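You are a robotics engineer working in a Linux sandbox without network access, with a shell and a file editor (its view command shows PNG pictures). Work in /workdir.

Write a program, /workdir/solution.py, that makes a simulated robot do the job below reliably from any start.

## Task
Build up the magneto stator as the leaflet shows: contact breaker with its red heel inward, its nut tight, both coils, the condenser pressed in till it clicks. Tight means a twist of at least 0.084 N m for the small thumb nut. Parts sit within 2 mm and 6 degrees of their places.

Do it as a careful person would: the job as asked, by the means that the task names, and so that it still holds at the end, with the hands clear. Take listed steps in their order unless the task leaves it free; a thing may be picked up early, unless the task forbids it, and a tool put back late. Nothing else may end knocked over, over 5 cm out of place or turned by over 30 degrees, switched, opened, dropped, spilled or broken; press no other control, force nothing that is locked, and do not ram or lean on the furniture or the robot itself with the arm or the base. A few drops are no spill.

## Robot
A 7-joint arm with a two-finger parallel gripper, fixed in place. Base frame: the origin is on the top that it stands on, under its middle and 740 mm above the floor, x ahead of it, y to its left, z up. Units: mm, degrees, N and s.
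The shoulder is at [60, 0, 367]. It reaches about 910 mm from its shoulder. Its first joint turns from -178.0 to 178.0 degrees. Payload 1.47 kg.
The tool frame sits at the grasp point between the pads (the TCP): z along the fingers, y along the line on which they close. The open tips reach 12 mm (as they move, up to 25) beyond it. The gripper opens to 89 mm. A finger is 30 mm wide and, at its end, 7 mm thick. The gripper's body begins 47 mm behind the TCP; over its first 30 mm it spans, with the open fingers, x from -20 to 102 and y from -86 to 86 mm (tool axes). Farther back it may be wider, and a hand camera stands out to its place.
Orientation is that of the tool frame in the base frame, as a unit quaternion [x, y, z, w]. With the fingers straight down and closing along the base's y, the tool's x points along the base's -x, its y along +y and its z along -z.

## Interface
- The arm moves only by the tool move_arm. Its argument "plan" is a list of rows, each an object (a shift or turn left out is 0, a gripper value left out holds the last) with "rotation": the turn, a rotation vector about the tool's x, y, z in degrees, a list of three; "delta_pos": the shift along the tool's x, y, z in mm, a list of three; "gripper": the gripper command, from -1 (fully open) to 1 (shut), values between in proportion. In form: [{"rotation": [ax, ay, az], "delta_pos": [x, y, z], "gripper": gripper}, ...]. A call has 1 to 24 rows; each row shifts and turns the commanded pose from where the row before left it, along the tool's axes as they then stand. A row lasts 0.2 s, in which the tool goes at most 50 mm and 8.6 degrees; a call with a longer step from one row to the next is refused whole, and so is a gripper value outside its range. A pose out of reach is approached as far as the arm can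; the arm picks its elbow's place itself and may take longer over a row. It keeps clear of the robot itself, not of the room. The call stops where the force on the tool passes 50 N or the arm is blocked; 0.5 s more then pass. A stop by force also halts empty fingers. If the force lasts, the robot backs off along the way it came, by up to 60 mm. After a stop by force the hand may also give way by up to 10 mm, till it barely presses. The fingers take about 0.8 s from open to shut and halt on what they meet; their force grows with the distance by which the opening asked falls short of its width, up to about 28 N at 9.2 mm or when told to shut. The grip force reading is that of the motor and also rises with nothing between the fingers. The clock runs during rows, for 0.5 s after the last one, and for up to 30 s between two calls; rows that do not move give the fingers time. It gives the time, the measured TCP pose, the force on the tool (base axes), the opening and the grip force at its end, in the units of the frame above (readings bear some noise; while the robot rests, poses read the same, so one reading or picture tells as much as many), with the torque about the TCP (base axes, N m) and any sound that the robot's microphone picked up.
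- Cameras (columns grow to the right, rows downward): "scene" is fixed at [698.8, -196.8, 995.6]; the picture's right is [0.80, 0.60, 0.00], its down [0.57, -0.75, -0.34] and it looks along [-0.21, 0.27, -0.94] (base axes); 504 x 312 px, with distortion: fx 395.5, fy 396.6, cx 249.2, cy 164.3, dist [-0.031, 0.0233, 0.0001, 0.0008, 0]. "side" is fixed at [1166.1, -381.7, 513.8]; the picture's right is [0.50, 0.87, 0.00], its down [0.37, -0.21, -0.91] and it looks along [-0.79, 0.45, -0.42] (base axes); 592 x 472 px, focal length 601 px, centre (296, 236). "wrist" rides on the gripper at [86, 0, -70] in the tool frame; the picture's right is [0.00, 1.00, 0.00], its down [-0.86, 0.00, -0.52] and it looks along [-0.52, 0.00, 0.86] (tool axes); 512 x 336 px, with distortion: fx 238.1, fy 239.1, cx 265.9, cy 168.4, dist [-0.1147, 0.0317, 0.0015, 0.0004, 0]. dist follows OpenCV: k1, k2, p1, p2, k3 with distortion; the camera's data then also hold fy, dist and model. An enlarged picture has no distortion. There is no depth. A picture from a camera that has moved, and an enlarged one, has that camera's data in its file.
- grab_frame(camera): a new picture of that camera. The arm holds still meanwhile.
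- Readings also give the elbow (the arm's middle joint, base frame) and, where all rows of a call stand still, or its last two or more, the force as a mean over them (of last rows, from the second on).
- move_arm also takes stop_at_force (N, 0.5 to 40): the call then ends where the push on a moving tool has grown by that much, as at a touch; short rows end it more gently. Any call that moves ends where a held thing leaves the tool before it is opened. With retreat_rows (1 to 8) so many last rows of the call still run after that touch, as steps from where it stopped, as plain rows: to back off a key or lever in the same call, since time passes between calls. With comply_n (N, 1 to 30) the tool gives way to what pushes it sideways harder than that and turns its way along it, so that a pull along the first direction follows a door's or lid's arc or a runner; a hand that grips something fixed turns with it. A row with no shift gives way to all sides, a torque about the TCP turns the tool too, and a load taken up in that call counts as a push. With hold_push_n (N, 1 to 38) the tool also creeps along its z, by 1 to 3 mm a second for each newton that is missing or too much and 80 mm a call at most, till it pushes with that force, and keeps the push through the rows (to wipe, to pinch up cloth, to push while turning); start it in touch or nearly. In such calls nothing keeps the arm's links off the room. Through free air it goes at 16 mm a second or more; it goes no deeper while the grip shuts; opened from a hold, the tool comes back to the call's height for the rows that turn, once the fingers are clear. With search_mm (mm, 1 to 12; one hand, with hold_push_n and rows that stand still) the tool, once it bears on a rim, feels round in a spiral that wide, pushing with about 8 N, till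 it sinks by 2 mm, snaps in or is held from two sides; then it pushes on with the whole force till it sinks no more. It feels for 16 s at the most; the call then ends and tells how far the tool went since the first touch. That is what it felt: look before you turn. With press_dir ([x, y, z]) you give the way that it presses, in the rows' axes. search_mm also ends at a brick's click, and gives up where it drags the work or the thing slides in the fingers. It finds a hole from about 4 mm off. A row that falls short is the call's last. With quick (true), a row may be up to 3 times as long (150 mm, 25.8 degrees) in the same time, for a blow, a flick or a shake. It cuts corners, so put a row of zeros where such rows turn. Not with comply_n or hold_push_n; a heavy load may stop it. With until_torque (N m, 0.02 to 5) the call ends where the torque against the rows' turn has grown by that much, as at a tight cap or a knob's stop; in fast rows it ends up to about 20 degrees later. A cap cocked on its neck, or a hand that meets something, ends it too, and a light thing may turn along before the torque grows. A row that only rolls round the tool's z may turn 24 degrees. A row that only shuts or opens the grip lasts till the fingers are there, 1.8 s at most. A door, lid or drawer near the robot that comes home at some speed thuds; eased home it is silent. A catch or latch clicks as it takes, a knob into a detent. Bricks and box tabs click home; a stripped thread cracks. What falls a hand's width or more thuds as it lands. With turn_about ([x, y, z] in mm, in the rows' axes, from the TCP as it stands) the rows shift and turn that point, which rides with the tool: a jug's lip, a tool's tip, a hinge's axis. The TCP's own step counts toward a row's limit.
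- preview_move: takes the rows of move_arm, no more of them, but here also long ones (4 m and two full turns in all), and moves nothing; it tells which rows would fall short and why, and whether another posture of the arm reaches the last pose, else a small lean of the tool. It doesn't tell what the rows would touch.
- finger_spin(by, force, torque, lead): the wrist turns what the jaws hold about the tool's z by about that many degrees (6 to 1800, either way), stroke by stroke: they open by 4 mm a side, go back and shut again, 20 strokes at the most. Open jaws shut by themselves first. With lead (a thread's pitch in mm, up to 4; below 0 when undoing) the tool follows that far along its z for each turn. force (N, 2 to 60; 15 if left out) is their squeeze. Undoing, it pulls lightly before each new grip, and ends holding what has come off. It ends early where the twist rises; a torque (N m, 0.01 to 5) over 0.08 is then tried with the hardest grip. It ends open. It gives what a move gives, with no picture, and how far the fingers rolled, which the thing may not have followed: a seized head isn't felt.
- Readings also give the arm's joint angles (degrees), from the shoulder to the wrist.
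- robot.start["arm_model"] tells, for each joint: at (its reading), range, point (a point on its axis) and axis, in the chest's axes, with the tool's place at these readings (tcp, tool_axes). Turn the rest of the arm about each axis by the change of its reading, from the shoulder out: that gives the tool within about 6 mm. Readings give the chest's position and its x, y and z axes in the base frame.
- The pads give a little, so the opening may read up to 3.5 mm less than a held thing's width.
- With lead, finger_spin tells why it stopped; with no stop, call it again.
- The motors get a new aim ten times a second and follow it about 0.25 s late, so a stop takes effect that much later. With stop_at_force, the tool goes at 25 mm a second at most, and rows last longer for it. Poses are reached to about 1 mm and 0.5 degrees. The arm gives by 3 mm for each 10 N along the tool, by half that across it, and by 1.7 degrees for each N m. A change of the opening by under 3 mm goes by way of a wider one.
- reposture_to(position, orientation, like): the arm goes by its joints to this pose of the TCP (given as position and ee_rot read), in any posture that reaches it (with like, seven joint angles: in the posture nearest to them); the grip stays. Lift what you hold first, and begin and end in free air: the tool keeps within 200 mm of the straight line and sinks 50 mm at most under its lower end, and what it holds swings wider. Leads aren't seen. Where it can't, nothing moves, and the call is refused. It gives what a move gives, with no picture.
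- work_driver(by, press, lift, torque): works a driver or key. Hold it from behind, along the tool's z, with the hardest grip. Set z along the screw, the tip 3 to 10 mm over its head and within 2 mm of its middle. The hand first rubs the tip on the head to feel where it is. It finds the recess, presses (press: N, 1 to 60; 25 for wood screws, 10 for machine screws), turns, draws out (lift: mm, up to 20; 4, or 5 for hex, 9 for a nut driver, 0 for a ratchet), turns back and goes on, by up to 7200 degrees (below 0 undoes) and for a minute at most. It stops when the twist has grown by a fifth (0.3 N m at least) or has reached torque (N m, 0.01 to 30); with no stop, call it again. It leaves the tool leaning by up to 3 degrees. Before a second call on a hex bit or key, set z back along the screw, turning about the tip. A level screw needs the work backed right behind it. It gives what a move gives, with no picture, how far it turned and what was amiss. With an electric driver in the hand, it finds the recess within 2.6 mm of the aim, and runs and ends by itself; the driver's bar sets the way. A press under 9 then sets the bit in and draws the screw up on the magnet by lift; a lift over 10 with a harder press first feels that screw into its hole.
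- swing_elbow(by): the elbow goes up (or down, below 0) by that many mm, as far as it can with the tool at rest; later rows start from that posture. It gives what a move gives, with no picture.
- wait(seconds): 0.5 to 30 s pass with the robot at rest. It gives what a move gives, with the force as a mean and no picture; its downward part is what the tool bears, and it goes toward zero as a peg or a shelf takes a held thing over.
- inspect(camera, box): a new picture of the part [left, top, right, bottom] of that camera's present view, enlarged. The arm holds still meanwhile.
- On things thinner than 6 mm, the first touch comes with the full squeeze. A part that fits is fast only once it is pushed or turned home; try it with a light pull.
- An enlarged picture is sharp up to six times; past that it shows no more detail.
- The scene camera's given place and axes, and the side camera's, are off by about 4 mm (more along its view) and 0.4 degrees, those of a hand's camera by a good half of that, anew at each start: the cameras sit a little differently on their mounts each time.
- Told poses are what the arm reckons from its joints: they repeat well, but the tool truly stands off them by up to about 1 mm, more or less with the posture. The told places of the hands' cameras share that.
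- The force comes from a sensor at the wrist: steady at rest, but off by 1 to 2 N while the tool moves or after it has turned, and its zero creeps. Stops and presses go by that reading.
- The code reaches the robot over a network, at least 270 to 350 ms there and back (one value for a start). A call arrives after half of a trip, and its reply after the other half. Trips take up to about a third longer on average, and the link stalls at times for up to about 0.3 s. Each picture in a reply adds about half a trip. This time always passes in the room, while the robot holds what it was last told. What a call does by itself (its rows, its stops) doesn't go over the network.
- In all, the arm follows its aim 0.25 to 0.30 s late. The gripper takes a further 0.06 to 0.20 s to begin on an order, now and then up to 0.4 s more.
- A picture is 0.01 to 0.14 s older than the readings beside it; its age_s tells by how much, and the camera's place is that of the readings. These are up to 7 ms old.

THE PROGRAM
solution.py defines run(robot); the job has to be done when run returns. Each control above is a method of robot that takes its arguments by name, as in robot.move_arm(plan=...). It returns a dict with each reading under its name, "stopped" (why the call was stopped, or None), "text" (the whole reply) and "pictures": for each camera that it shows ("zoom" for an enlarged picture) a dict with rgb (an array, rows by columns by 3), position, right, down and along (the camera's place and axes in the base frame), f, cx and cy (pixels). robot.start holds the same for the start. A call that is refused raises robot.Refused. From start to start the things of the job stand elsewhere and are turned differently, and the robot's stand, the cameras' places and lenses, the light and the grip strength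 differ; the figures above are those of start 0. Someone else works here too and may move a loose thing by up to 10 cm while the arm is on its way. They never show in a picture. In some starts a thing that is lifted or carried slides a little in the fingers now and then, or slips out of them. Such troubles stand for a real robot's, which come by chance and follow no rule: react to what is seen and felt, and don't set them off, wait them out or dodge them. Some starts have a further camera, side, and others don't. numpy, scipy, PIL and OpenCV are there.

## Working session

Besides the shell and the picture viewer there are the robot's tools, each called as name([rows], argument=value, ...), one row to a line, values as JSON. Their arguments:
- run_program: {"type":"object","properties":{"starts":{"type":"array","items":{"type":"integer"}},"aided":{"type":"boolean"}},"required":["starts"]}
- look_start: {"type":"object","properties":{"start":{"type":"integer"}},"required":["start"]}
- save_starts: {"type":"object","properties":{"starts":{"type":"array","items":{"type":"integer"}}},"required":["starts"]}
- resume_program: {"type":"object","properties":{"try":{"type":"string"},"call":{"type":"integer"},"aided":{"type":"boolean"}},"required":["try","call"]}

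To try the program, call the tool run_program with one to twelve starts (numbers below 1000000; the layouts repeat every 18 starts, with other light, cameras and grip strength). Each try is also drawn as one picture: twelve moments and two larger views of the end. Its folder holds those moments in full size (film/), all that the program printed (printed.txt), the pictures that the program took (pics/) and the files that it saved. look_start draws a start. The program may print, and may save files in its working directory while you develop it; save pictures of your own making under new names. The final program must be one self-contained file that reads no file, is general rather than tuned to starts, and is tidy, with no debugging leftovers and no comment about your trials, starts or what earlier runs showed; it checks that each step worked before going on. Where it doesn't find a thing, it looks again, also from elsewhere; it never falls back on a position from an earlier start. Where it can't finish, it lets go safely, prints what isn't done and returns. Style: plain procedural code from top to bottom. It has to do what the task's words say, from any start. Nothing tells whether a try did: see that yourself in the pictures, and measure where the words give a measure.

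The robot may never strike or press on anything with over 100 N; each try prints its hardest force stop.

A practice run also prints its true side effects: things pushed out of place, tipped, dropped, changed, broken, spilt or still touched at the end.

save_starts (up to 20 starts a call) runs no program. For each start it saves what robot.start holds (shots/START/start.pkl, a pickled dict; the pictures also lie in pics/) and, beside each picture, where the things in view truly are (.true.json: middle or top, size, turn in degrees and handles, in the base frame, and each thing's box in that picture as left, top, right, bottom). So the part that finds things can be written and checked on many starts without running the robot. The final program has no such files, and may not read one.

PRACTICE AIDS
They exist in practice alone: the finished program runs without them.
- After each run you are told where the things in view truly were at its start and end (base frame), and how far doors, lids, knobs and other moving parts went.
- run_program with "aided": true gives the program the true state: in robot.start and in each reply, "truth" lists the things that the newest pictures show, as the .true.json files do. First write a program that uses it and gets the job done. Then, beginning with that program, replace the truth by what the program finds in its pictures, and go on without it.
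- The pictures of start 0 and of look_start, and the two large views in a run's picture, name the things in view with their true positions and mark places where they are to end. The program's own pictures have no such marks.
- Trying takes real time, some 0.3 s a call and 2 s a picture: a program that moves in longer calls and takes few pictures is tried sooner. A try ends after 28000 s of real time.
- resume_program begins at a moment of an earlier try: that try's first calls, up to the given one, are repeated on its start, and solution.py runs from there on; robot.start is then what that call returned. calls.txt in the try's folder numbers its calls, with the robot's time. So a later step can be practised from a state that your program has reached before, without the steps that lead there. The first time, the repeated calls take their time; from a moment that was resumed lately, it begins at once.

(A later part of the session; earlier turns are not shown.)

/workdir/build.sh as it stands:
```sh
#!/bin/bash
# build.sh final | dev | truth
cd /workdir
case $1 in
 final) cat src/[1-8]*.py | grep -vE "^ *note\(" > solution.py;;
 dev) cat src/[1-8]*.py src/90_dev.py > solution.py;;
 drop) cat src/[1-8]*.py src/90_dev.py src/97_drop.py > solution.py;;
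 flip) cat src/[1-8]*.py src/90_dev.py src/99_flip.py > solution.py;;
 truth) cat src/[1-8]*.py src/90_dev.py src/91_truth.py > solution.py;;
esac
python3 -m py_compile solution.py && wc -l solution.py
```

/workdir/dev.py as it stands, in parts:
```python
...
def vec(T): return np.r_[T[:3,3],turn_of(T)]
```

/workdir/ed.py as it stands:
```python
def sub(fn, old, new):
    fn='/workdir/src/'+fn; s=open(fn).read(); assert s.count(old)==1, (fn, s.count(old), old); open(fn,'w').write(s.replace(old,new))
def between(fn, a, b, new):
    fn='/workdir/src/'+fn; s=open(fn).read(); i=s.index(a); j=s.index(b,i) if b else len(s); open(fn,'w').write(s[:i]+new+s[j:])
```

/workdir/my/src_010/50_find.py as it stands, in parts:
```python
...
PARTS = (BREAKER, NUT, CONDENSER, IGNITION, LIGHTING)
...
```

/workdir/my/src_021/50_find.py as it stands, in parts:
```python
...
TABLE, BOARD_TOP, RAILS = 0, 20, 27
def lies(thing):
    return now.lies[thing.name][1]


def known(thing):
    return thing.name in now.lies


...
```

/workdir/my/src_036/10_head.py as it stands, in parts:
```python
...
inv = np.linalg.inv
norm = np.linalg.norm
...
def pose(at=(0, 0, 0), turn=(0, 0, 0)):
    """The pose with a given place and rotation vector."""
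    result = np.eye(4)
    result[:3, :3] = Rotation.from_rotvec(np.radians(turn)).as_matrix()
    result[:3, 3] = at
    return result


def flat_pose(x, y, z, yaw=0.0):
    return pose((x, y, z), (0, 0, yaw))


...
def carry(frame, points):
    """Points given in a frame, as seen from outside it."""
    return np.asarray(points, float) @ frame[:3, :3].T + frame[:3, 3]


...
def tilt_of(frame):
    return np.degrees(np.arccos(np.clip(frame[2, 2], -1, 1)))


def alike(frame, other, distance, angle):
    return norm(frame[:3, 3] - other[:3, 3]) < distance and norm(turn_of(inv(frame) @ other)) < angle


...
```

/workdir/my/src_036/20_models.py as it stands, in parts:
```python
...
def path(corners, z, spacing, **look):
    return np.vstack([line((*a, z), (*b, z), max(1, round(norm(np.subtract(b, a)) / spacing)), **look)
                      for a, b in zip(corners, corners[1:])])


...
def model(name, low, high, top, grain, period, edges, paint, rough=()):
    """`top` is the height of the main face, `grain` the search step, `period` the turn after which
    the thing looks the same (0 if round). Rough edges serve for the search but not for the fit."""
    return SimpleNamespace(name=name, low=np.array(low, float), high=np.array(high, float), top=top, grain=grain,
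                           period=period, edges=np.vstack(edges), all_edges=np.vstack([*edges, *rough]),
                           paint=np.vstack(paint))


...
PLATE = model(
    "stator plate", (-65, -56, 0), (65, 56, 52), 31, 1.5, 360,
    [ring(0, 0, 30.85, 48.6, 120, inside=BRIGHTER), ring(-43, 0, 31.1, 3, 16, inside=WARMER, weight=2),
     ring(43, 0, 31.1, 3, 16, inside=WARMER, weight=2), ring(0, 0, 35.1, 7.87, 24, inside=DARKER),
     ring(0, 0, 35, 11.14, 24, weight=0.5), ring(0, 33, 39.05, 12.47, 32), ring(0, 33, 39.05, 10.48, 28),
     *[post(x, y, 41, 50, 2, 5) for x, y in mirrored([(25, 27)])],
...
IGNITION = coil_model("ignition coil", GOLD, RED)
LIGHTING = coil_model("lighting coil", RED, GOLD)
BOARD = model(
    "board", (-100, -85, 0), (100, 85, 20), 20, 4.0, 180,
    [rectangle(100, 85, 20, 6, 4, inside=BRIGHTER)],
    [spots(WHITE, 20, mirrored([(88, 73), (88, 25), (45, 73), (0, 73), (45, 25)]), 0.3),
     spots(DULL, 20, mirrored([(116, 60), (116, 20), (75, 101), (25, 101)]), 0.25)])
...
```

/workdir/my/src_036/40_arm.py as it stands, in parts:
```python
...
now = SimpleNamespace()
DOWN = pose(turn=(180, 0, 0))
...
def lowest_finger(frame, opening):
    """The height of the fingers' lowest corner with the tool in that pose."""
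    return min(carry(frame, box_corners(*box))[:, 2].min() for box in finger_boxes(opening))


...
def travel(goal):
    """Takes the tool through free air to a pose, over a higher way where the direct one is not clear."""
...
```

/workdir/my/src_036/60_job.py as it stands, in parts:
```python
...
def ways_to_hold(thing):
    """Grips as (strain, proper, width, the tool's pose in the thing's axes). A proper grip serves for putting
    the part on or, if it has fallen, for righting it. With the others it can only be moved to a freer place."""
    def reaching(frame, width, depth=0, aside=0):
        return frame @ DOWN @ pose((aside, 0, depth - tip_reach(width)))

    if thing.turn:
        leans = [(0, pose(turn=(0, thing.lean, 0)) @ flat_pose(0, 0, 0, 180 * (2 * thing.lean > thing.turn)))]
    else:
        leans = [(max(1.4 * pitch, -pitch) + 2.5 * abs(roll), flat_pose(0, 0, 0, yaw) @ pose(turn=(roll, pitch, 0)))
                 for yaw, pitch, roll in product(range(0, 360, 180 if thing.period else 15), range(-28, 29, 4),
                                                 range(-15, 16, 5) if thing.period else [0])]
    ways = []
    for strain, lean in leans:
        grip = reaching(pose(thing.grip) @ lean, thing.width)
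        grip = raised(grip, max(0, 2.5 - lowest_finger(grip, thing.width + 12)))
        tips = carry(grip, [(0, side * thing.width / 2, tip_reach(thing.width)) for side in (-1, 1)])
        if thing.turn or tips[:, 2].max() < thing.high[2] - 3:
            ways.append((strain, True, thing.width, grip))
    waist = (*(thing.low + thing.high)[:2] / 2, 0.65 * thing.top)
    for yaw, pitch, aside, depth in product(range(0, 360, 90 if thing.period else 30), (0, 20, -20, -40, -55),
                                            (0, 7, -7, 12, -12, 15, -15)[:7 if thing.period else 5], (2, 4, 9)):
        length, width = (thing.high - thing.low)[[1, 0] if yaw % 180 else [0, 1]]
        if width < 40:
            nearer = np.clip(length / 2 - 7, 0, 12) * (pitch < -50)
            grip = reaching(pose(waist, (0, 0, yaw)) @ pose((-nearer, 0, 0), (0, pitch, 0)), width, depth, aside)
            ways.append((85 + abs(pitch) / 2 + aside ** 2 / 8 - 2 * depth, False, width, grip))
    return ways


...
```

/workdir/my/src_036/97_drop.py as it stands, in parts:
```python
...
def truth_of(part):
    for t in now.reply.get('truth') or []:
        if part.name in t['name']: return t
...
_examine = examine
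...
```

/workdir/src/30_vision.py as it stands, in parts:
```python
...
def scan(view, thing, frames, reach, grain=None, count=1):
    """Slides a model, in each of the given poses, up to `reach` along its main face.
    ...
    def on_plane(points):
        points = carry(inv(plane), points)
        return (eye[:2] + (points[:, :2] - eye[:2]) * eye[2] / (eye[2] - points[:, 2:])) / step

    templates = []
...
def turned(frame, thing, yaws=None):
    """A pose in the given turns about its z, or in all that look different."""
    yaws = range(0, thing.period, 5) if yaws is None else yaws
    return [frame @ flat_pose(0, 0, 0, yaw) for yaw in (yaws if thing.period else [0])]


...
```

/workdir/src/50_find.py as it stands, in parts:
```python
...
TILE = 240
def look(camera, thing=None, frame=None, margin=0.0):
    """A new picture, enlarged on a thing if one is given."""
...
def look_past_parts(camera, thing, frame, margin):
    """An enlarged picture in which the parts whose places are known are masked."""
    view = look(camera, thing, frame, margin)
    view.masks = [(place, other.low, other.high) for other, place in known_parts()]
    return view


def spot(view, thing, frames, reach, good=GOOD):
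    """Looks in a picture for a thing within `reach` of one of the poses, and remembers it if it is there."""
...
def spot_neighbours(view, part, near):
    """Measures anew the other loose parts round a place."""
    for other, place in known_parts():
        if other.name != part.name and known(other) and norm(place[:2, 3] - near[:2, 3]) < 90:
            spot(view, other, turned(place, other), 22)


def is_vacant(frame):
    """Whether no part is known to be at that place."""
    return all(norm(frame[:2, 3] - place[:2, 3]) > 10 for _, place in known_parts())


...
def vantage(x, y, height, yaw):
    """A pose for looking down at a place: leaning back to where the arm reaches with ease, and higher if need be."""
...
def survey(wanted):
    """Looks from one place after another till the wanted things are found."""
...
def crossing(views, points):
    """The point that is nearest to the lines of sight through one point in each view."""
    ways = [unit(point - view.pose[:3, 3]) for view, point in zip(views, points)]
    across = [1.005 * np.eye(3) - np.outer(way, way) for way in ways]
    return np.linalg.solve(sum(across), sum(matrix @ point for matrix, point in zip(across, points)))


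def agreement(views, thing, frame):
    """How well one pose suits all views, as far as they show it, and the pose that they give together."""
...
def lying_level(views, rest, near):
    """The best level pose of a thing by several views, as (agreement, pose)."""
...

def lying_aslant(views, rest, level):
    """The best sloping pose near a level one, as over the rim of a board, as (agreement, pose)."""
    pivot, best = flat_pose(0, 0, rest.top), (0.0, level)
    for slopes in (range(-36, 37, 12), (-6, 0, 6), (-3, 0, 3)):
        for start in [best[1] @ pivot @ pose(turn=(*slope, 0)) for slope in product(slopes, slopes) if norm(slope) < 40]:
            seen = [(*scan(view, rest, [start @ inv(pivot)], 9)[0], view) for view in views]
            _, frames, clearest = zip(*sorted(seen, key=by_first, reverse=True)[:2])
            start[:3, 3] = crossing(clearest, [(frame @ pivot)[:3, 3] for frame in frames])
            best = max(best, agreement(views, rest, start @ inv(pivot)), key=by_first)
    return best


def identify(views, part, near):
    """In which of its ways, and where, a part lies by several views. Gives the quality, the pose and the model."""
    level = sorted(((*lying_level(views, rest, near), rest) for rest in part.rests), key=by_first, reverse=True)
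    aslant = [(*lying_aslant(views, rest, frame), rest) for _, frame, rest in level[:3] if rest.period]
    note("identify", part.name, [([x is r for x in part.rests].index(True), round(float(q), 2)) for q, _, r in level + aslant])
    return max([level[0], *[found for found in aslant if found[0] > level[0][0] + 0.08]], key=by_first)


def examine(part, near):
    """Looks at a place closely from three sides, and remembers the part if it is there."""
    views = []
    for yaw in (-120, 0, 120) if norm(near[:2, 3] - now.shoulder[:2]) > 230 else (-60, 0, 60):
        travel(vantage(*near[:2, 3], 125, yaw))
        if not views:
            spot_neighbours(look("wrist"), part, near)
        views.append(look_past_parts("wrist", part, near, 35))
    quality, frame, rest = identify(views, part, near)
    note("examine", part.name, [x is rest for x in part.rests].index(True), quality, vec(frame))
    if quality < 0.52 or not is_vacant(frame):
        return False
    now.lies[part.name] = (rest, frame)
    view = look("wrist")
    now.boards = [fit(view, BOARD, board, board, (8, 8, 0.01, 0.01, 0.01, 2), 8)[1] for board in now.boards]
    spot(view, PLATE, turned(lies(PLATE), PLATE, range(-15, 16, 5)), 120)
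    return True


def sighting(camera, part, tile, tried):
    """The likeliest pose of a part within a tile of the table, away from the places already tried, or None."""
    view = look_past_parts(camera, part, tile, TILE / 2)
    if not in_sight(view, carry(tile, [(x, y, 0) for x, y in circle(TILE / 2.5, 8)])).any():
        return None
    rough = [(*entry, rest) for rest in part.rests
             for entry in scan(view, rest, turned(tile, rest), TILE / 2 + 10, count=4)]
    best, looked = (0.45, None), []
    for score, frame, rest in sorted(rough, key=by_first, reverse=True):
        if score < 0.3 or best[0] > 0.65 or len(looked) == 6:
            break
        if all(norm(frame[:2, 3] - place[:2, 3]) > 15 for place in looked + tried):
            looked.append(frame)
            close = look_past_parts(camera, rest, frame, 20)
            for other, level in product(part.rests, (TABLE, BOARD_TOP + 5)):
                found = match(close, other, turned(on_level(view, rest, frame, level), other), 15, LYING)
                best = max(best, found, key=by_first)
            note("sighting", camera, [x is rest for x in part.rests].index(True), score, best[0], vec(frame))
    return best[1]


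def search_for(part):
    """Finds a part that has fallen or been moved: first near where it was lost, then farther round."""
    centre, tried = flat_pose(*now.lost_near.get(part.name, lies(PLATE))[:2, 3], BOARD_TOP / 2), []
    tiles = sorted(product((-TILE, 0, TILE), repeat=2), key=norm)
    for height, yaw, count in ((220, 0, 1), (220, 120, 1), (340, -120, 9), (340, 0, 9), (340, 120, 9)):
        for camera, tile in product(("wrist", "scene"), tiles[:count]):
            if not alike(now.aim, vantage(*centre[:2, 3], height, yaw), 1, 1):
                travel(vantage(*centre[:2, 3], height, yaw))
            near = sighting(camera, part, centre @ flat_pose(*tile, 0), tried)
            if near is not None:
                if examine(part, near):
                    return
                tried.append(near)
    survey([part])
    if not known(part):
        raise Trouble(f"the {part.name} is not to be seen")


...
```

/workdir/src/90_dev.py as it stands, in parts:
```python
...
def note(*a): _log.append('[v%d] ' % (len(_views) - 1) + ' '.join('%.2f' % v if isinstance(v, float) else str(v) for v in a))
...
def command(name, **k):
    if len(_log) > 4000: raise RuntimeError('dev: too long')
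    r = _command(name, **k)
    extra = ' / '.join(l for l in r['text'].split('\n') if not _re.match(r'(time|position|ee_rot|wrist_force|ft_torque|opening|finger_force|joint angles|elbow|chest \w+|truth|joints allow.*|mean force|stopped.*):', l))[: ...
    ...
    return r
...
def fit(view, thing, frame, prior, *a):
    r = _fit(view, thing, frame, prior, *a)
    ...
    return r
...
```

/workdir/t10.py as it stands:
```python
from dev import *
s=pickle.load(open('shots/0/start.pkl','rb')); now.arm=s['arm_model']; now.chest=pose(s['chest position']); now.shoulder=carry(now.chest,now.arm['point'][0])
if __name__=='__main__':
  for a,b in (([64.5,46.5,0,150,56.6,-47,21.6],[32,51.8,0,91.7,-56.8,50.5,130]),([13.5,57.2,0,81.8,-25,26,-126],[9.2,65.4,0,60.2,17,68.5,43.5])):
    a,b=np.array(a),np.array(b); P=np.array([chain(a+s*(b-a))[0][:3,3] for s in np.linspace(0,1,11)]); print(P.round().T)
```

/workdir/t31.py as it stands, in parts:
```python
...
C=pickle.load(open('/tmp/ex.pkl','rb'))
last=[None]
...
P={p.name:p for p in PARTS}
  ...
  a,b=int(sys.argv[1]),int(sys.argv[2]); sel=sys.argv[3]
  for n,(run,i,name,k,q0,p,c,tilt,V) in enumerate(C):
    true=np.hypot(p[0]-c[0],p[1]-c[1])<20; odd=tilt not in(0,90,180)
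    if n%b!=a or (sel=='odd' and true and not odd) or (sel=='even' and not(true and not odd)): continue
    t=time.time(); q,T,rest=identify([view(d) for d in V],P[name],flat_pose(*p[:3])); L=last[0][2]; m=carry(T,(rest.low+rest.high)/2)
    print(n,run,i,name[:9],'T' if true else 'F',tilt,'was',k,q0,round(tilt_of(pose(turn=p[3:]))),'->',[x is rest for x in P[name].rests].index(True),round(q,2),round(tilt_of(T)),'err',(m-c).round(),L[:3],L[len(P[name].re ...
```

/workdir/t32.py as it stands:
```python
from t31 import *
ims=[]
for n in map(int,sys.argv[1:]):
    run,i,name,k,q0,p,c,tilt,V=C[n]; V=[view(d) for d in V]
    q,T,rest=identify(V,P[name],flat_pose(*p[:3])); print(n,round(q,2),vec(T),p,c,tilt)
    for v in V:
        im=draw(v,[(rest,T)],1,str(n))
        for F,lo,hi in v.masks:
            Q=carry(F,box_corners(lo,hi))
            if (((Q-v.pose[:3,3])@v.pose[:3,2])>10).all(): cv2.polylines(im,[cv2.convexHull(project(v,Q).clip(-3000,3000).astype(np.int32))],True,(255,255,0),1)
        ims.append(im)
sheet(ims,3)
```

```bash
cd /workdir && python3 - <<'E'
from ed import *
between('50_find.py','def lying_aslant(','def sighting(','''def lying_aslant(views, rest, level):
    """The best sloping pose near a level one, as over the rim of a board, as (agreement, pose)."""
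    pivot, best = flat_pose(0, 0, rest.top), (0.0, level)
    for angles in (range(-36, 37, 12), (-5, 0, 5)):
        slopes = [(roll, pitch, 0) for roll, pitch in product(angles, angles) if np.hypot(roll, pitch) < 40]
        for start in [best[1] @ pivot @ pose(turn=slope) for slope in slopes]:
            seen = [(*scan(view, rest, [start @ inv(pivot)], 9)[0], view) for view in views]
            _, frames, clearest = zip(*sorted(seen, key=by_first, reverse=True)[:2])
            start[:3, 3] = crossing(clearest, [(frame @ pivot)[:3, 3] for frame in frames])
            best = max(best, agreement(views, rest, start @ inv(pivot)), key=by_first)
    return best


def identify(views, part, near):
    """In which of its ways, and where, a part lies by several views. Gives the quality, the pose and the model."""
    found = sorted(((*lying_level(views, rest, near), rest) for rest in part.rests), key=by_first, reverse=True)
    for _, level, rest in found[:3] if found[0][0] < 0.72 else ():
        if rest.period:
            quality, frame = lying_aslant(views, rest, level)
            found.append((quality - 0.08, frame, rest))
    note("identify", part.name, [([x is r for x in part.rests].index(True), round(float(q), 2)) for q, _, r in found])
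    return max(found, key=by_first)


def examine(part, near, good):
    """Looks at a place closely from three sides, and remembers the part if it is there. Gives the match's quality.

    A coil may have been moved there, and is first looked for so that it is not mistaken for the part.
    """
    views = []
    for yaw in (-120, 0, 120) if norm(near[:2, 3] - now.shoulder[:2]) > 230 else (-60, 0, 60):
        travel(vantage(*near[:2, 3], 125, yaw))
        if not views:
            view = look("wrist")
            spot_neighbours(view, part, near)
            for coil, level in product((IGNITION, LIGHTING), (TABLE, BOARD_TOP)):
                if coil is not part and coil.name not in now.placed:
                    spot(view, coil, turned(flat_pose(*near[:2, 3], level), coil), 50, 0.68)
        views.append(look_past_parts("wrist", part, near, 35))
    quality, frame, rest = identify(views, part, near)
    note("examine", part.name, [x is rest for x in part.rests].index(True), quality, vec(frame))
    if not is_vacant(frame):
        return 0.0
    if quality > good:
        now.lies[part.name] = (rest, frame)
        view = look("wrist")
        now.boards = [fit(view, BOARD, board, board, (8, 8, 0.01, 0.01, 0.01, 2), 8)[1] for board in now.boards]
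        spot(view, PLATE, turned(lies(PLATE), PLATE, range(-15, 16, 5)), 120)
    return quality


''')
between('50_find.py','def search_for(','    survey([part])','''def search_for(part):
    """Finds a part that has fallen or been moved: near where it was lost, then farther round, then less choosily."""
    centre, examined = flat_pose(*now.lost_near.get(part.name, lies(PLATE))[:2, 3], BOARD_TOP / 2), []
    tiles = sorted(product((-TILE, 0, TILE), repeat=2), key=norm)
    for height, yaw, count, good in ((220, 0, 1, 0.59), (220, 120, 1, 0.59), (340, -120, 9, 0.59),
                                     (340, 0, 9, 0.52), (340, 120, 9, 0.48)):
        for camera, tile in product(("wrist", "scene"), tiles[:count]):
            if not alike(now.aim, vantage(*centre[:2, 3], height, yaw), 1, 1):
                travel(vantage(*centre[:2, 3], height, yaw))
            ruled_out = [place for quality, place in examined if quality <= good]
            near = sighting(camera, part, centre @ flat_pose(*tile, 0), ruled_out)
            if near is not None:
                examined.append((examine(part, near, good), near))
                if known(part):
                    return
''')
sub('50_find.py','''def sighting(camera, part, tile, tried):
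    """The likeliest pose of a part within a tile of the table, away from the places already tried, or None."""''','''def sighting(camera, part, tile, ruled_out):
    """The likeliest pose of a part within a tile of the table, away from the places ruled out, or None."""''')
sub('50_find.py','for place in looked + tried)','for place in looked + ruled_out)')
sub('60_job.py','''        if width < 40:
            nearer = np.clip(length / 2 - 7, 0, 12) * (pitch < -50)
            grip = reaching(pose(waist, (0, 0, yaw)) @ pose((-nearer, 0, 0), (0, pitch, 0)), width, depth, aside)
            ways.append(''','''        nearer = np.clip(length / 2 - 7, 0, 12) * (pitch < -50)
        grip = reaching(pose(waist, (0, 0, yaw)) @ pose((-nearer, 0, 0), (0, pitch, 0)), width, depth, aside)
        if width < 40 and lowest_finger(grip, width + 7) > -0.5:
            ways.append(''')
sub('97_drop.py','''def examine(part, near):
    r = _examine(part, near); command('wait', seconds=0.5); t = truth_of(part)
    note('IS', part.name, t and (t['centre'], t['yaw'], t['tilt']), r and carry''','''def examine(part, near, good):
    r = _examine(part, near, good); command('wait', seconds=0.5); t = truth_of(part)
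    note('IS', part.name, t and (t['centre'], t['yaw'], t['tilt']), known(part) and carry''')
E
cat > /tmp/w.py <<'E'
import sys; sys.path.insert(0,'/workdir')
from dev import *
import collections
for p in PARTS:
    for i,r in enumerate(p.rests):
        w=ways_to_hold(r); print(p.name,i,sum(x[1] for x in w),sum(not x[1] for x in w), sorted(collections.Counter(round(tilt_of(x[3]@DOWN)) for x in w if not x[1]).items()))
E
python3 /tmp/w.py
sed -i "s|^C=pickle.load.*|C=pickle.load(open('/tmp/ex/index.pkl','rb')); getV=lambda n:pickle.load(open('/tmp/ex/%d.pkl'%n,'rb'))[-1]|; s|c,tilt,V) in enumerate|c,tilt) in enumerate|; s|for d in V\],P|for d in getV(n)],P|" t31.py; sed -i "s|c,tilt,V=C\[n\]; V=\[view(d) for d in V\]|c,tilt=C[n]; V=[view(d) for d in getV(n)]|" t32.py
```

```text
contact breaker 0 34 156 [(0, 56), (20, 56), (40, 24), (55, 20)]
contact breaker 1 1 156 [(0, 56), (20, 56), (40, 24), (55, 20)]
contact breaker 2 1 294 [(0, 84), (20, 128), (40, 44), (55, 38)]
contact breaker 3 1 336 [(0, 84), (20, 152), (40, 54), (55, 46)]
contact breaker 4 1 336 [(0, 84), (20, 152), (40, 54), (55, 46)]
contact breaker 5 1 308 [(0, 84), (20, 140), (40, 44), (55, 40)]
contact breaker 6 1 340 [(0, 84), (20, 156), (40, 54), (55, 46)]
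thumb nut 0 360 672 [(0, 180), (20, 312), (40, 96), (55, 84)]
thumb nut 1 1 150 [(0, 56), (20, 52), (40, 22), (55, 20)]
thumb nut 2 1 304 [(0, 84), (20, 136), (40, 44), (55, 40)]
condenser 0 360 744 [(0, 180), (20, 336), (40, 132), (55, 96)]
condenser 1 1 236 [(0, 84), (20, 88), (40, 32), (55, 32)]
ignition coil 0 202 118 [(0, 42), (20, 44), (40, 16), (55, 16)]
ignition coil 1 1 152 [(0, 42), (20, 68), (40, 22), (55, 20)]
ignition coil 2 1 152 [(0, 42), (20, 68), (40, 22), (55, 20)]
lighting coil 0 202 118 [(0, 42), (20, 44), (40, 16), (55, 16)]
lighting coil 1 1 152 [(0, 42), (20, 68), (40, 22), (55, 20)]
lighting coil 2 1 152 [(0, 42), (20, 68), (40, 22), (55, 20)]
```

```bash
cd /workdir && export OMP_NUM_THREADS=1 OPENBLAS_NUM_THREADS=1 && (timeout 400 python3 t31.py 0 2 odd > /tmp/o0.txt & timeout 400 python3 t31.py 1 2 odd > /tmp/o1.txt; wait); sort -n /tmp/o0.txt /tmp/o1.txt | cut -d'[' -f1,2 | cut -c1-100
```

```text
3 021_start0 80 condenser F 90 was 1 0.48 0 -> 1 0.54 0 err [ 85. -12.   0.] 
10 021_start4 55 thumb nut F 0 was 1 0.41 0 -> 1 0.42 25 err [ 72. -45.   3.] 
13 024_start0 26 contact b T 32 was 0 0.76 28 -> 0 0.77 32 err [-1.  0.  1.] 
17 024_start0 87 condenser T 66 was 1 0.27 0 -> 1 0.65 34 err [-1.  1.  1.] 
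18 024_start0 97 condenser F 66 was 0 0.17 0 -> 1 0.24 0 err [102.  88. -35.] 
19 024_start0 105 condenser F 66 was 0 0.46 0 -> 0 0.46 0 err [ 13. -21. -19.] 
20 024_start0 137 condenser F 66 was 1 0.19 0 -> 1 0.32 29 err [ 58. 242.  -7.] 
21 024_start0 166 condenser F 66 was 1 0.24 0 -> 1 0.24 0 err [136. 112. -35.] 
22 024_start0 187 condenser F 66 was 1 0.45 0 -> 1 0.36 0 err [129. 251. -15.] 
23 024_start0 337 condenser F 66 was 1 0.22 0 -> 1 0.31 0 err [  4.  66. -15.] 
24 024_start0 423 condenser T 66 was 1 0.69 24 -> 1 0.4 25 err [ 14. -19. -12.] 
27 024_start0 463 ignition  T 178 was 0 0.85 0 -> 0 0.85 0 err [-1. -0. -1.] 
39 024_start10 181 ignition  T 41 was 2 0.51 0 -> 2 0.69 43 err [-0.  0. -0.] 
40 024_start10 235 ignition  T 40 was 2 0.53 0 -> 2 0.68 43 err [ 0.  1. -0.] 
50 024_start15 101 condenser T 105 was 1 0.65 15 -> 1 0.57 27 err [-0.  1.  0.] 
112 032_start2 94 thumb nut F 90 was 1 0.66 0 -> 1 0.52 31 err [-110. -295.   33.] 
118 032_start2 169 ignition  T 2 was 0 0.88 0 -> 0 0.88 0 err [-1.  0. -1.] 
159 033_start16 175 lighting  T 20 was 0 0.69 16 -> 0 0.72 20 err [ 1. -1. -1.] 
160 033_start2 24 contact b T 141 was 1 0.57 0 -> 1 0.76 37 err [-0. -0. -1.] 
189 034_start14 133 thumb nut F 90 was 1 0.66 0 -> 1 0.64 0 err [-541.   68.   27.] 
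190 034_start14 146 thumb nut F 90 was 2 0.53 0 -> 1 0.49 19 err [-533.   67.   22.] 
191 034_start14 258 thumb nut F 90 was 1 0.52 0 -> 1 0.55 36 err [-539.   65.   28.] 
241 036_start12 128 ignition  T 14 was 0 0.79 18 -> 0 0.79 14 err [ 0.  1. -1.] 
242 036_start12 150 lighting  T 168 was 0 0.7 8 -> 0 0.75 13 err [-1.  1.  1.] 
249 036_start17 130 condenser T 110 was 1 0.55 23 -> 1 0.38 43 err [-4.  2. -3.] 
252 036_start17 173 ignition  T 15 was 0 0.54 0 -> 0 0.7 14 err [ 0. -0. -1.] 
254 036_start5 36 contact b F 90 was 6 0.55 0 -> 2 0.34 0 err [-166.   58.   19.] 
255 036_start5 49 contact b F 90 was 5 0.53 0 -> 5 0.52 0 err [-197.  -77.    7.] 
257 036_start5 78 contact b F 90 was 5 0.47 0 -> 5 0.49 0 err [-176.  -88.   17.] 
259 036_start5 159 contact b F 90 was 6 0.44 0 -> 6 0.47 38 err [234. -52.   9.] 
Traceback (most recent call last):
  File "/workdir/t31.py", line 17, in <module>
    t=time.time(); q,T,rest=identify([view(d) for d in getV(n)],P[name],flat_pose(*p[:3])); L=last[0][2]; m=carry(T,(rest.low+rest.high)/2)
                            ~~~~~~~~^^^^^^^^^^^^^^^^^^^^^^^^^^^^^^^^^^^^^^^^^^^^^^^^^^^^^^
  File "/workdir/src/50_find.py", line 217, in identify
    quality, frame = lying_aslant(views, rest, level)
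                     ~~~~~~~~~~~~^^^^^^^^^^^^^^^^^^^^
  File "/workdir/src/50_find.py", line 205, in lying_aslant
    seen = [(*scan(view, rest, [start @ inv(pivot)], 9)[0], view) for view in views]
              ~~~~^^^^^^^^^^^^^^^^^^^^^^^^^^^^^^^^^^^^^
  File "/workdir/src/30_vision.py", line 106, in scan
    grid = carry(plane, np.dstack([*np.meshgrid(ticks, ticks), np.zeros((len(ticks),) * 2)]))
                                    ~~~~~~~~~~~^^^^^^^^^^^^^^
    output = tuple(x.copy() for x in output)
    output = tuple(x.copy() for x in output)
                   ~~~~~~^^
numpy._core._exceptions._ArrayMemoryError: Unable to allocate 7.15 GiB for an array with shape (30969, 30969) and data type float64
```

```bash
cd /workdir && python3 - <<'E'
from ed import *
sub('30_vision.py','''        points = carry(inv(plane), points)
        return (eye[:2] + (points[:, :2] - eye[:2]) * eye[2] / (eye[2] - points[:, 2:])) / step
''','''        """Where points show on the face, in steps. The limit holds when the face is seen edge-on."""
        points = carry(inv(plane), points)
        return np.clip((eye[:2] + (points[:, :2] - eye[:2]) * eye[2] / (eye[2] - points[:, 2:])) / step, -300, 300)
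''')
E
cat > t33.py <<'E'
from t31 import *
import resource
for n in map(int,sys.argv[1:]):
    run,i,name,k,q0,p,c,tilt=C[n]; t=time.time()
    q,T,rest=identify([view(d) for d in getV(n)],P[name],flat_pose(*p[:3])); m=carry(T,(rest.low+rest.high)/2)
    print(n,name[:9],tilt,'was',k,q0,'->',[x is rest for x in P[name].rests].index(True),round(q,2),round(tilt_of(T)),(m-c).round(),round(time.time()-t),resource.getrusage(0).ru_maxrss//1000,flush=True)
E
export OMP_NUM_THREADS=1 OPENBLAS_NUM_THREADS=1; (timeout 300 python3 t33.py 256 258 260 > /tmp/o0.txt & timeout 300 python3 t33.py 262 264 282 > /tmp/o1.txt; wait); cat /tmp/o0.txt /tmp/o1.txt
(timeout 270 python3 t31.py 0 8 even > /tmp/o0.txt & timeout 270 python3 t31.py 5 8 even > /tmp/o1.txt; wait); sort -n /tmp/o0.txt /tmp/o1.txt | cut -d'[' -f1,2 | cut -c1-100
```

```text
256 contact b 90 was 5 0.46 -> 5 0.49 38 [-176.  -86.   18.] 60 298
258 contact b 90 was 5 0.49 -> 5 0.55 0 [-200.  -87.   -1.] 64 298
260 contact b 90 was 6 0.4 -> 6 0.44 0 [224. -38.  13.] 33 298
262 contact b 33 was 0 0.68 -> 0 0.82 34 [ 1. -0. -0.] 34 128
264 thumb nut 90 was 1 0.61 -> 1 0.61 0 [17. 41.  6.] 30 161
282 ignition  97 was 2 0.47 -> 1 0.59 23 [ 1.  0. -0.] 23 161
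0 021_start0 28 contact b T 0 was 0 0.88 0 -> 0 0.88 0 err [-1. -0.  0.] 
5 021_start15 21 contact b T 0 was 0 0.88 0 -> 0 0.88 0 err [-0. -0. -0.] 
8 021_start4 25 contact b T 90 was 3 0.7 0 -> 2 0.67 0 err [-0.  1. -0.] 
16 024_start0 62 thumb nut T 0 was 0 0.76 0 -> 0 0.75 0 err [-1.  1. -1.] 
29 024_start10 26 contact b T 90 was 3 0.73 0 -> 2 0.69 0 err [-1. -0. -0.] 
32 024_start10 50 contact b T 0 was 0 0.85 0 -> 0 0.86 0 err [-1.  1. -0.] 
37 024_start10 125 condenser T 90 was 1 0.68 0 -> 1 0.68 0 err [-1.  2. -0.] 
45 024_start10 284 lighting  T 0 was 0 0.79 0 -> 0 0.79 0 err [-1.  1. -0.] 
48 024_start15 41 contact b T 0 was 0 0.89 0 -> 0 0.89 0 err [-1. -0. -0.] 
53 024_start15 143 ignition  T 180 was 0 0.89 0 -> 0 0.89 0 err [-0.  0.  0.] 
56 024_start15 186 lighting  T 0 was 0 0.79 0 -> 0 0.79 0 err [-1.  1. -0.] 
61 024_start6 45 contact b T 0 was 0 0.86 0 -> 0 0.87 0 err [-1. -0. -0.] 
64 024_start6 101 condenser T 90 was 1 0.7 0 -> 1 0.7 0 err [-0. -1.  0.] 
69 024_start6 170 lighting  T 0 was 0 0.64 0 -> 0 0.67 0 err [-0. -1.  1.] 
72 032_start1 46 thumb nut T 90 was 1 0.81 0 -> 1 0.81 0 err [ 0. -0. -1.] 
77 032_start1 101 condenser T 90 was 1 0.71 0 -> 1 0.72 0 err [ 1. -1. -0.] 
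80 032_start1 139 ignition  T 0 was 0 0.88 0 -> 0 0.88 0 err [ 1. -1. -0.] 
85 032_start13 58 contact b T 90 was 4 0.65 0 -> 4 0.65 0 err [-0.  0. -0.] 
88 032_start13 114 condenser T 90 was 1 0.72 0 -> 1 0.72 0 err [0. 0. 0.] 
93 032_start13 185 lighting  T 180 was 0 0.88 0 -> 0 0.88 0 err [-0. -0.  0.] 
96 032_start16 57 contact b T 0 was 0 0.83 0 -> 0 0.83 0 err [ 0. -0. -0.] 
101 032_start16 180 ignition  T 0 was 0 0.85 0 -> 0 0.85 0 err [0. 0. 0.] 
104 032_start16 198 ignition  T 0 was 0 0.83 0 -> 0 0.84 0 err [1. 0. 0.] 
109 032_start2 35 contact b T 0 was 0 0.91 0 -> 0 0.91 0 err [-0. -0.  0.] 
117 032_start2 149 condenser T 0 was 0 0.82 0 -> 0 0.82 0 err [ 0.  0. -0.] 
120 032_start4 24 contact b T 0 was 0 0.8 0 -> 0 0.8 0 err [-1.  1.  0.] 
125 032_start4 85 condenser T 0 was 0 0.79 0 -> 0 0.78 0 err [ 0.  1. -0.] 
128 032_start4 182 condenser T 0 was 0 0.79 0 -> 0 0.79 0 err [-0.  1. -0.] 
133 032_start8 41 contact b T 0 was 0 0.88 0 -> 0 0.88 0 err [-0. -0. -0.] 
136 032_start8 78 thumb nut T 90 was 1 0.77 0 -> 1 0.77 0 err [ 0. -0. -0.] 
141 033_start1 19 contact b T 0 was 0 0.87 0 -> 0 0.87 0 err [ 1. -1.  0.] 
144 033_start1 71 condenser T 0 was 0 0.85 0 -> 0 0.85 0 err [ 1. -1. -0.] 
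149 033_start16 27 contact b T 180 was 1 0.83 0 -> 1 0.83 0 err [ 1.  1. -0.] 
152 033_start16 67 thumb nut T 90 was 1 0.72 0 -> 1 0.72 0 err [ 1.  0. -0.] 
157 033_start16 122 condenser T 0 was 0 0.77 0 -> 0 0.76 0 err [ 0. -1. -0.] 
165 033_start2 92 condenser T 0 was 0 0.82 0 -> 0 0.79 0 err [-0. -0.  0.] 
168 033_start2 128 ignition  T 180 was 0 0.86 0 -> 0 0.86 0 err [-0.  0.  0.] 
173 034_start10 62 thumb nut T 180 was 2 0.81 0 -> 2 0.81 0 err [-1.  1. -1.] 
176 034_start10 99 thumb nut T 0 was 0 0.8 0 -> 0 0.8 0 err [-2.  2. -1.] 
181 034_start14 40 thumb nut T 90 was 1 0.8 0 -> 1 0.8 0 err [ 1. -0.  1.] 
184 034_start14 64 thumb nut T 90 was 1 0.82 0 -> 1 0.82 0 err [ 0.  0. -0.] 
192 034_start8 19 thumb nut T 0 was 0 0.82 0 -> 0 0.82 0 err [-0.  1. -0.] 
197 034_start8 51 thumb nut T 180 was 2 0.78 0 -> 2 0.78 0 err [ 0. -0. -0.] 
200 034_start8 78 thumb nut T 90 was 1 0.78 0 -> 1 0.78 0 err [-0.  1.  1.] 
205 035_start14 27 thumb nut T 90 was 1 0.8 0 -> 1 0.8 0 err [ 1.  0. -1.] 
208 035_start14 75 thumb nut T 90 was 1 0.79 0 -> 1 0.78 0 err [ 0.  0. -1.] 
213 035_start3 85 lighting  T 0 was 0 0.87 0 -> 0 0.87 0 err [ 0. -0. -0.] 
216 035_start8 26 thumb nut T 90 was 1 0.8 0 -> 1 0.8 0 err [1. 0. 1.] 
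221 035_start8 94 lighting  T 0 was 0 0.86 0 -> 0 0.86 0 err [0. 0. 0.] 
224 036_start11 32 contact b T 90 was 4 0.65 0 -> 4 0.65 0 err [-0. -1. -0.] 
229 036_start11 111 condenser T 90 was 1 0.68 0 -> 1 0.68 0 err [-1.  1. -0.] 
232 036_start11 157 ignition  T 90 was 1 0.69 0 -> 1 0.69 0 err [-1.  1. -0.] 
237 036_start12 63 thumb nut T 90 was 1 0.77 0 -> 1 0.77 0 err [-1.  0. -0.] 
240 036_start12 105 condenser T 0 was 0 0.82 0 -> 0 0.82 0 err [-1.  1. -0.] 
248 036_start17 98 thumb nut T 0 was 0 0.78 0 -> 0 0.78 0 err [ 0. -0. -0.] 
272 036_start7 132 condenser T 0 was 0 0.79 0 -> 0 0.79 0 err [-0.  0. -0.] 
280 036_start9 103 condenser T 0 was 0 0.82 0 -> 0 0.81 0 err [ 0. -1. -0.] 
```

```bash
cd /workdir && timeout 500 python3 mc.py 0 18 2>&1 | tail -12; ./build.sh drop; cp -r src my/src_037
```

```text
1752 solution.py
```

run_program(starts=[5,9,6,13,15,0], aided=true)

```text
start 5: the program ran to its end; ended at 3064 s after 1377 calls; force stops 0; side effects: none; picture: runs/037_start5/film.png
truly, at the start (base frame, mm): stator plate middle [510.0, 107.0, 26.0], turned 12.0 degrees; ignition coil middle [250.0, 197.0, 30.0], turned -169.0 degrees; lighting coil middle [772.0, 112.0, 30.0], turned 53.0 degrees; contact breaker middle [320.0, 135.0, 32.0], turned 15.0 degrees; small thumb nut middle [311.0, 207.0, 31.0], turned 7.0 degrees; condenser middle [703.0, 209.0, 34.0], turned -18.0 degrees; stator fittings board middle [710.0, 146.0, 10.0], turned -5.0 degrees; stator parts board middle [281.0, 163.0, 14.0], turned 8.0 degrees
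truly, at the end (base frame, mm): stator plate middle [508.0, 104.0, 26.0], turned 17.0 degrees; ignition coil middle [481.0, 96.0, 42.0], turned -163.0 degrees; lighting coil middle [535.0, 112.0, 42.0], turned 17.0 degrees; contact breaker middle [515.0, 79.0, 36.0], turned 16.0 degrees; small thumb nut middle [524.0, 77.0, 56.0], turned 85.0 degrees; condenser middle [498.0, 136.0, 45.0], turned -147.0 degrees; stator fittings board middle [710.0, 146.0, 10.0], turned -5.0 degrees; stator parts board middle [281.0, 163.0, 14.0], turned 8.0 degrees; stator leaflet middle [646.0, 391.0, 133.0], turned 7.0 degrees

start 9: the program ran to its end; ended at 1610 s after 828 calls; force stops 0; side effects: none; picture: runs/037_start9/film.png
truly, at the start (base frame, mm): stator plate middle [508.0, 132.0, 26.0], turned -170.0 degrees; ignition coil middle [235.0, 140.0, 30.0], turned -55.0 degrees; lighting coil middle [786.0, 61.0, 30.0], turned -86.0 degrees; contact breaker middle [312.0, 86.0, 32.0], turned 4.0 degrees; small thumb nut middle [317.0, 158.0, 31.0], turned -4.0 degrees; condenser middle [669.0, 164.0, 34.0], turned 10.0 degrees
truly, at the end (base frame, mm): stator plate middle [509.0, 132.0, 26.0], turned -170.0 degrees; ignition coil middle [536.0, 137.0, 42.0], turned 9.0 degrees; lighting coil middle [481.0, 128.0, 42.0], turned -171.0 degrees; contact breaker middle [504.0, 159.0, 36.0], turned -171.0 degrees; small thumb nut middle [495.0, 161.0, 56.0], turned -163.0 degrees; condenser middle [514.0, 100.0, 45.0], turned 156.0 degrees; stator leaflet middle [456.0, 359.0, 133.0], turned 3.0 degrees; stator parts board middle [280.0, 120.0, 14.0], turned -4.0 degrees; stator fittings board middle [736.0, 102.0, 10.0], turned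 -8.0 degrees

start 6: the program ran to its end; ended at 1366 s after 700 calls; force stops 0; side effects: none; picture: runs/037_start6/film.png
truly, at the start (base frame, mm): stator plate middle [516.0, 74.0, 26.0], turned -169.0 degrees; ignition coil middle [272.0, 79.0, 30.0], turned 17.0 degrees; lighting coil middle [688.0, 115.0, 30.0], turned -107.0 degrees; contact breaker middle [322.0, 13.0, 32.0], turned -4.0 degrees; small thumb nut middle [338.0, 84.0, 31.0], turned -12.0 degrees; condenser middle [638.0, -20.0, 34.0], turned 80.0 degrees; stator leaflet middle [531.0, 307.0, 133.0], turned 10.0 degrees
truly, at the end (base frame, mm): stator plate middle [516.0, 74.0, 26.0], turned -169.0 degrees; ignition coil middle [543.0, 79.0, 42.0], turned 11.0 degrees; lighting coil middle [488.0, 69.0, 42.0], turned -169.0 degrees; contact breaker middle [510.0, 100.0, 36.0], turned -170.0 degrees; small thumb nut middle [502.0, 103.0, 56.0], turned -106.0 degrees; condenser middle [522.0, 42.0, 45.0], turned -96.0 degrees; stator leaflet middle [531.0, 307.0, 133.0], turned 10.0 degrees; stator parts board middle [295.0, 52.0, 14.0], turned -12.0 degrees; stator fittings board middle [725.0, 49.0, 10.0], turned -6.0 degrees

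start 13: the program ran to its end; ended at 1487 s after 794 calls; force stops 0; side effects: none; picture: runs/037_start13/film.png
truly, at the start (base frame, mm): stator plate middle [474.0, -97.0, 26.0], turned 97.0 degrees; ignition coil middle [205.0, 93.0, 30.0], turned 103.0 degrees; lighting coil middle [648.0, 41.0, 30.0], turned -84.0 degrees; contact breaker middle [277.0, 37.0, 32.0], turned 17.0 degrees; small thumb nut middle [266.0, 108.0, 31.0], turned 9.0 degrees; condenser middle [586.0, 105.0, 34.0], turned -13.0 degrees; stator fittings board middle [669.0, 54.0, 10.0], turned -4.0 degrees; stator parts board middle [237.0, 63.0, 14.0], turned 9.0 degrees; stator leaflet middle [475.0, 310.0, 133.0], turned -9.0 degrees
truly, at the end (base frame, mm): stator plate middle [474.0, -97.0, 26.0], turned 97.0 degrees; ignition coil middle [478.0, -125.0, 42.0], turned -83.0 degrees; lighting coil middle [471.0, -69.0, 42.0], turned 97.0 degrees; contact breaker middle [501.0, -94.0, 36.0], turned 96.0 degrees; small thumb nut middle [504.0, -85.0, 56.0], turned 89.0 degrees; condenser middle [442.0, -100.0, 45.0], turned 61.0 degrees; stator fittings board middle [669.0, 54.0, 10.0], turned -4.0 degrees; stator parts board middle [238.0, 63.0, 14.0], turned 9.0 degrees; stator leaflet middle [475.0, 310.0, 133.0], turned -9.0 degrees

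start 15: the program ran to its end; ended at 1758 s after 877 calls; force stops 0; side effects: none; picture: runs/037_start15/film.png
truly, at the start (base frame, mm): stator plate middle [466.0, 131.0, 26.0], turned 101.0 degrees; ignition coil middle [211.0, 10.0, 30.0], turned 119.0 degrees; lighting coil middle [701.0, 90.0, 30.0], turned 150.0 degrees; contact breaker middle [299.0, 64.0, 32.0], turned 24.0 degrees; small thumb nut middle [279.0, 134.0, 31.0], turned 16.0 degrees; condenser middle [614.0, 40.0, 34.0], turned -166.0 degrees; stator leaflet middle [449.0, 331.0, 133.0], turned -3.0 degrees; stator parts board middle [257.0, 86.0, 14.0], turned 16.0 degrees; stator fittings board middle [678.0, 99.0, 10.0], turned -8.0 degrees
truly, at the end (base frame, mm): stator plate middle [465.0, 40.0, 26.0], turned 101.0 degrees; ignition coil middle [470.0, 12.0, 42.0], turned -79.0 degrees; lighting coil middle [459.0, 67.0, 42.0], turned 101.0 degrees; contact breaker middle [491.0, 44.0, 36.0], turned 101.0 degrees; small thumb nut middle [494.0, 53.0, 56.0], turned 16.0 degrees; condenser middle [432.0, 33.0, 45.0], turned -119.0 degrees; stator parts board middle [257.0, 86.0, 14.0], turned 16.0 degrees; stator leaflet middle [449.0, 331.0, 133.0], turned -3.0 degrees; stator fittings board middle [678.0, 99.0, 10.0], turned -8.0 degrees

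start 0: the program ran to its end; ended at 919 s after 533 calls; force stops 0; side effects: none; picture: runs/037_start0/film.png
truly, at the start (base frame, mm): stator plate middle [507.0, -23.0, 26.0], turned 74.0 degrees; ignition coil middle [183.0, 130.0, 30.0], turned 158.0 degrees; lighting coil middle [748.0, 148.0, 30.0], turned 160.0 degrees; contact breaker middle [296.0, 50.0, 32.0], turned 9.0 degrees; small thumb nut middle [295.0, 123.0, 31.0], turned 1.0 degrees; condenser middle [646.0, 71.0, 34.0], turned 173.0 degrees; stator parts board middle [261.0, 82.0, 14.0], turned 2.0 degrees
truly, at the end (base frame, mm): stator plate middle [507.0, -23.0, 26.0], turned 74.0 degrees; ignition coil middle [500.0, -50.0, 42.0], turned -107.0 degrees; lighting coil middle [516.0, 4.0, 42.0], turned 74.0 degrees; contact breaker middle [533.0, -31.0, 36.0], turned 73.0 degrees; small thumb nut middle [539.0, -24.0, 56.0], turned 126.0 degrees; condenser middle [476.0, -14.0, 45.0], turned 105.0 degrees; stator fittings board middle [719.0, 107.0, 10.0], turned -13.0 degrees; stator parts board middle [261.0, 82.0, 14.0], turned 2.0 degrees; stator leaflet middle [435.0, 336.0, 133.0], turned 2.0 degrees
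```

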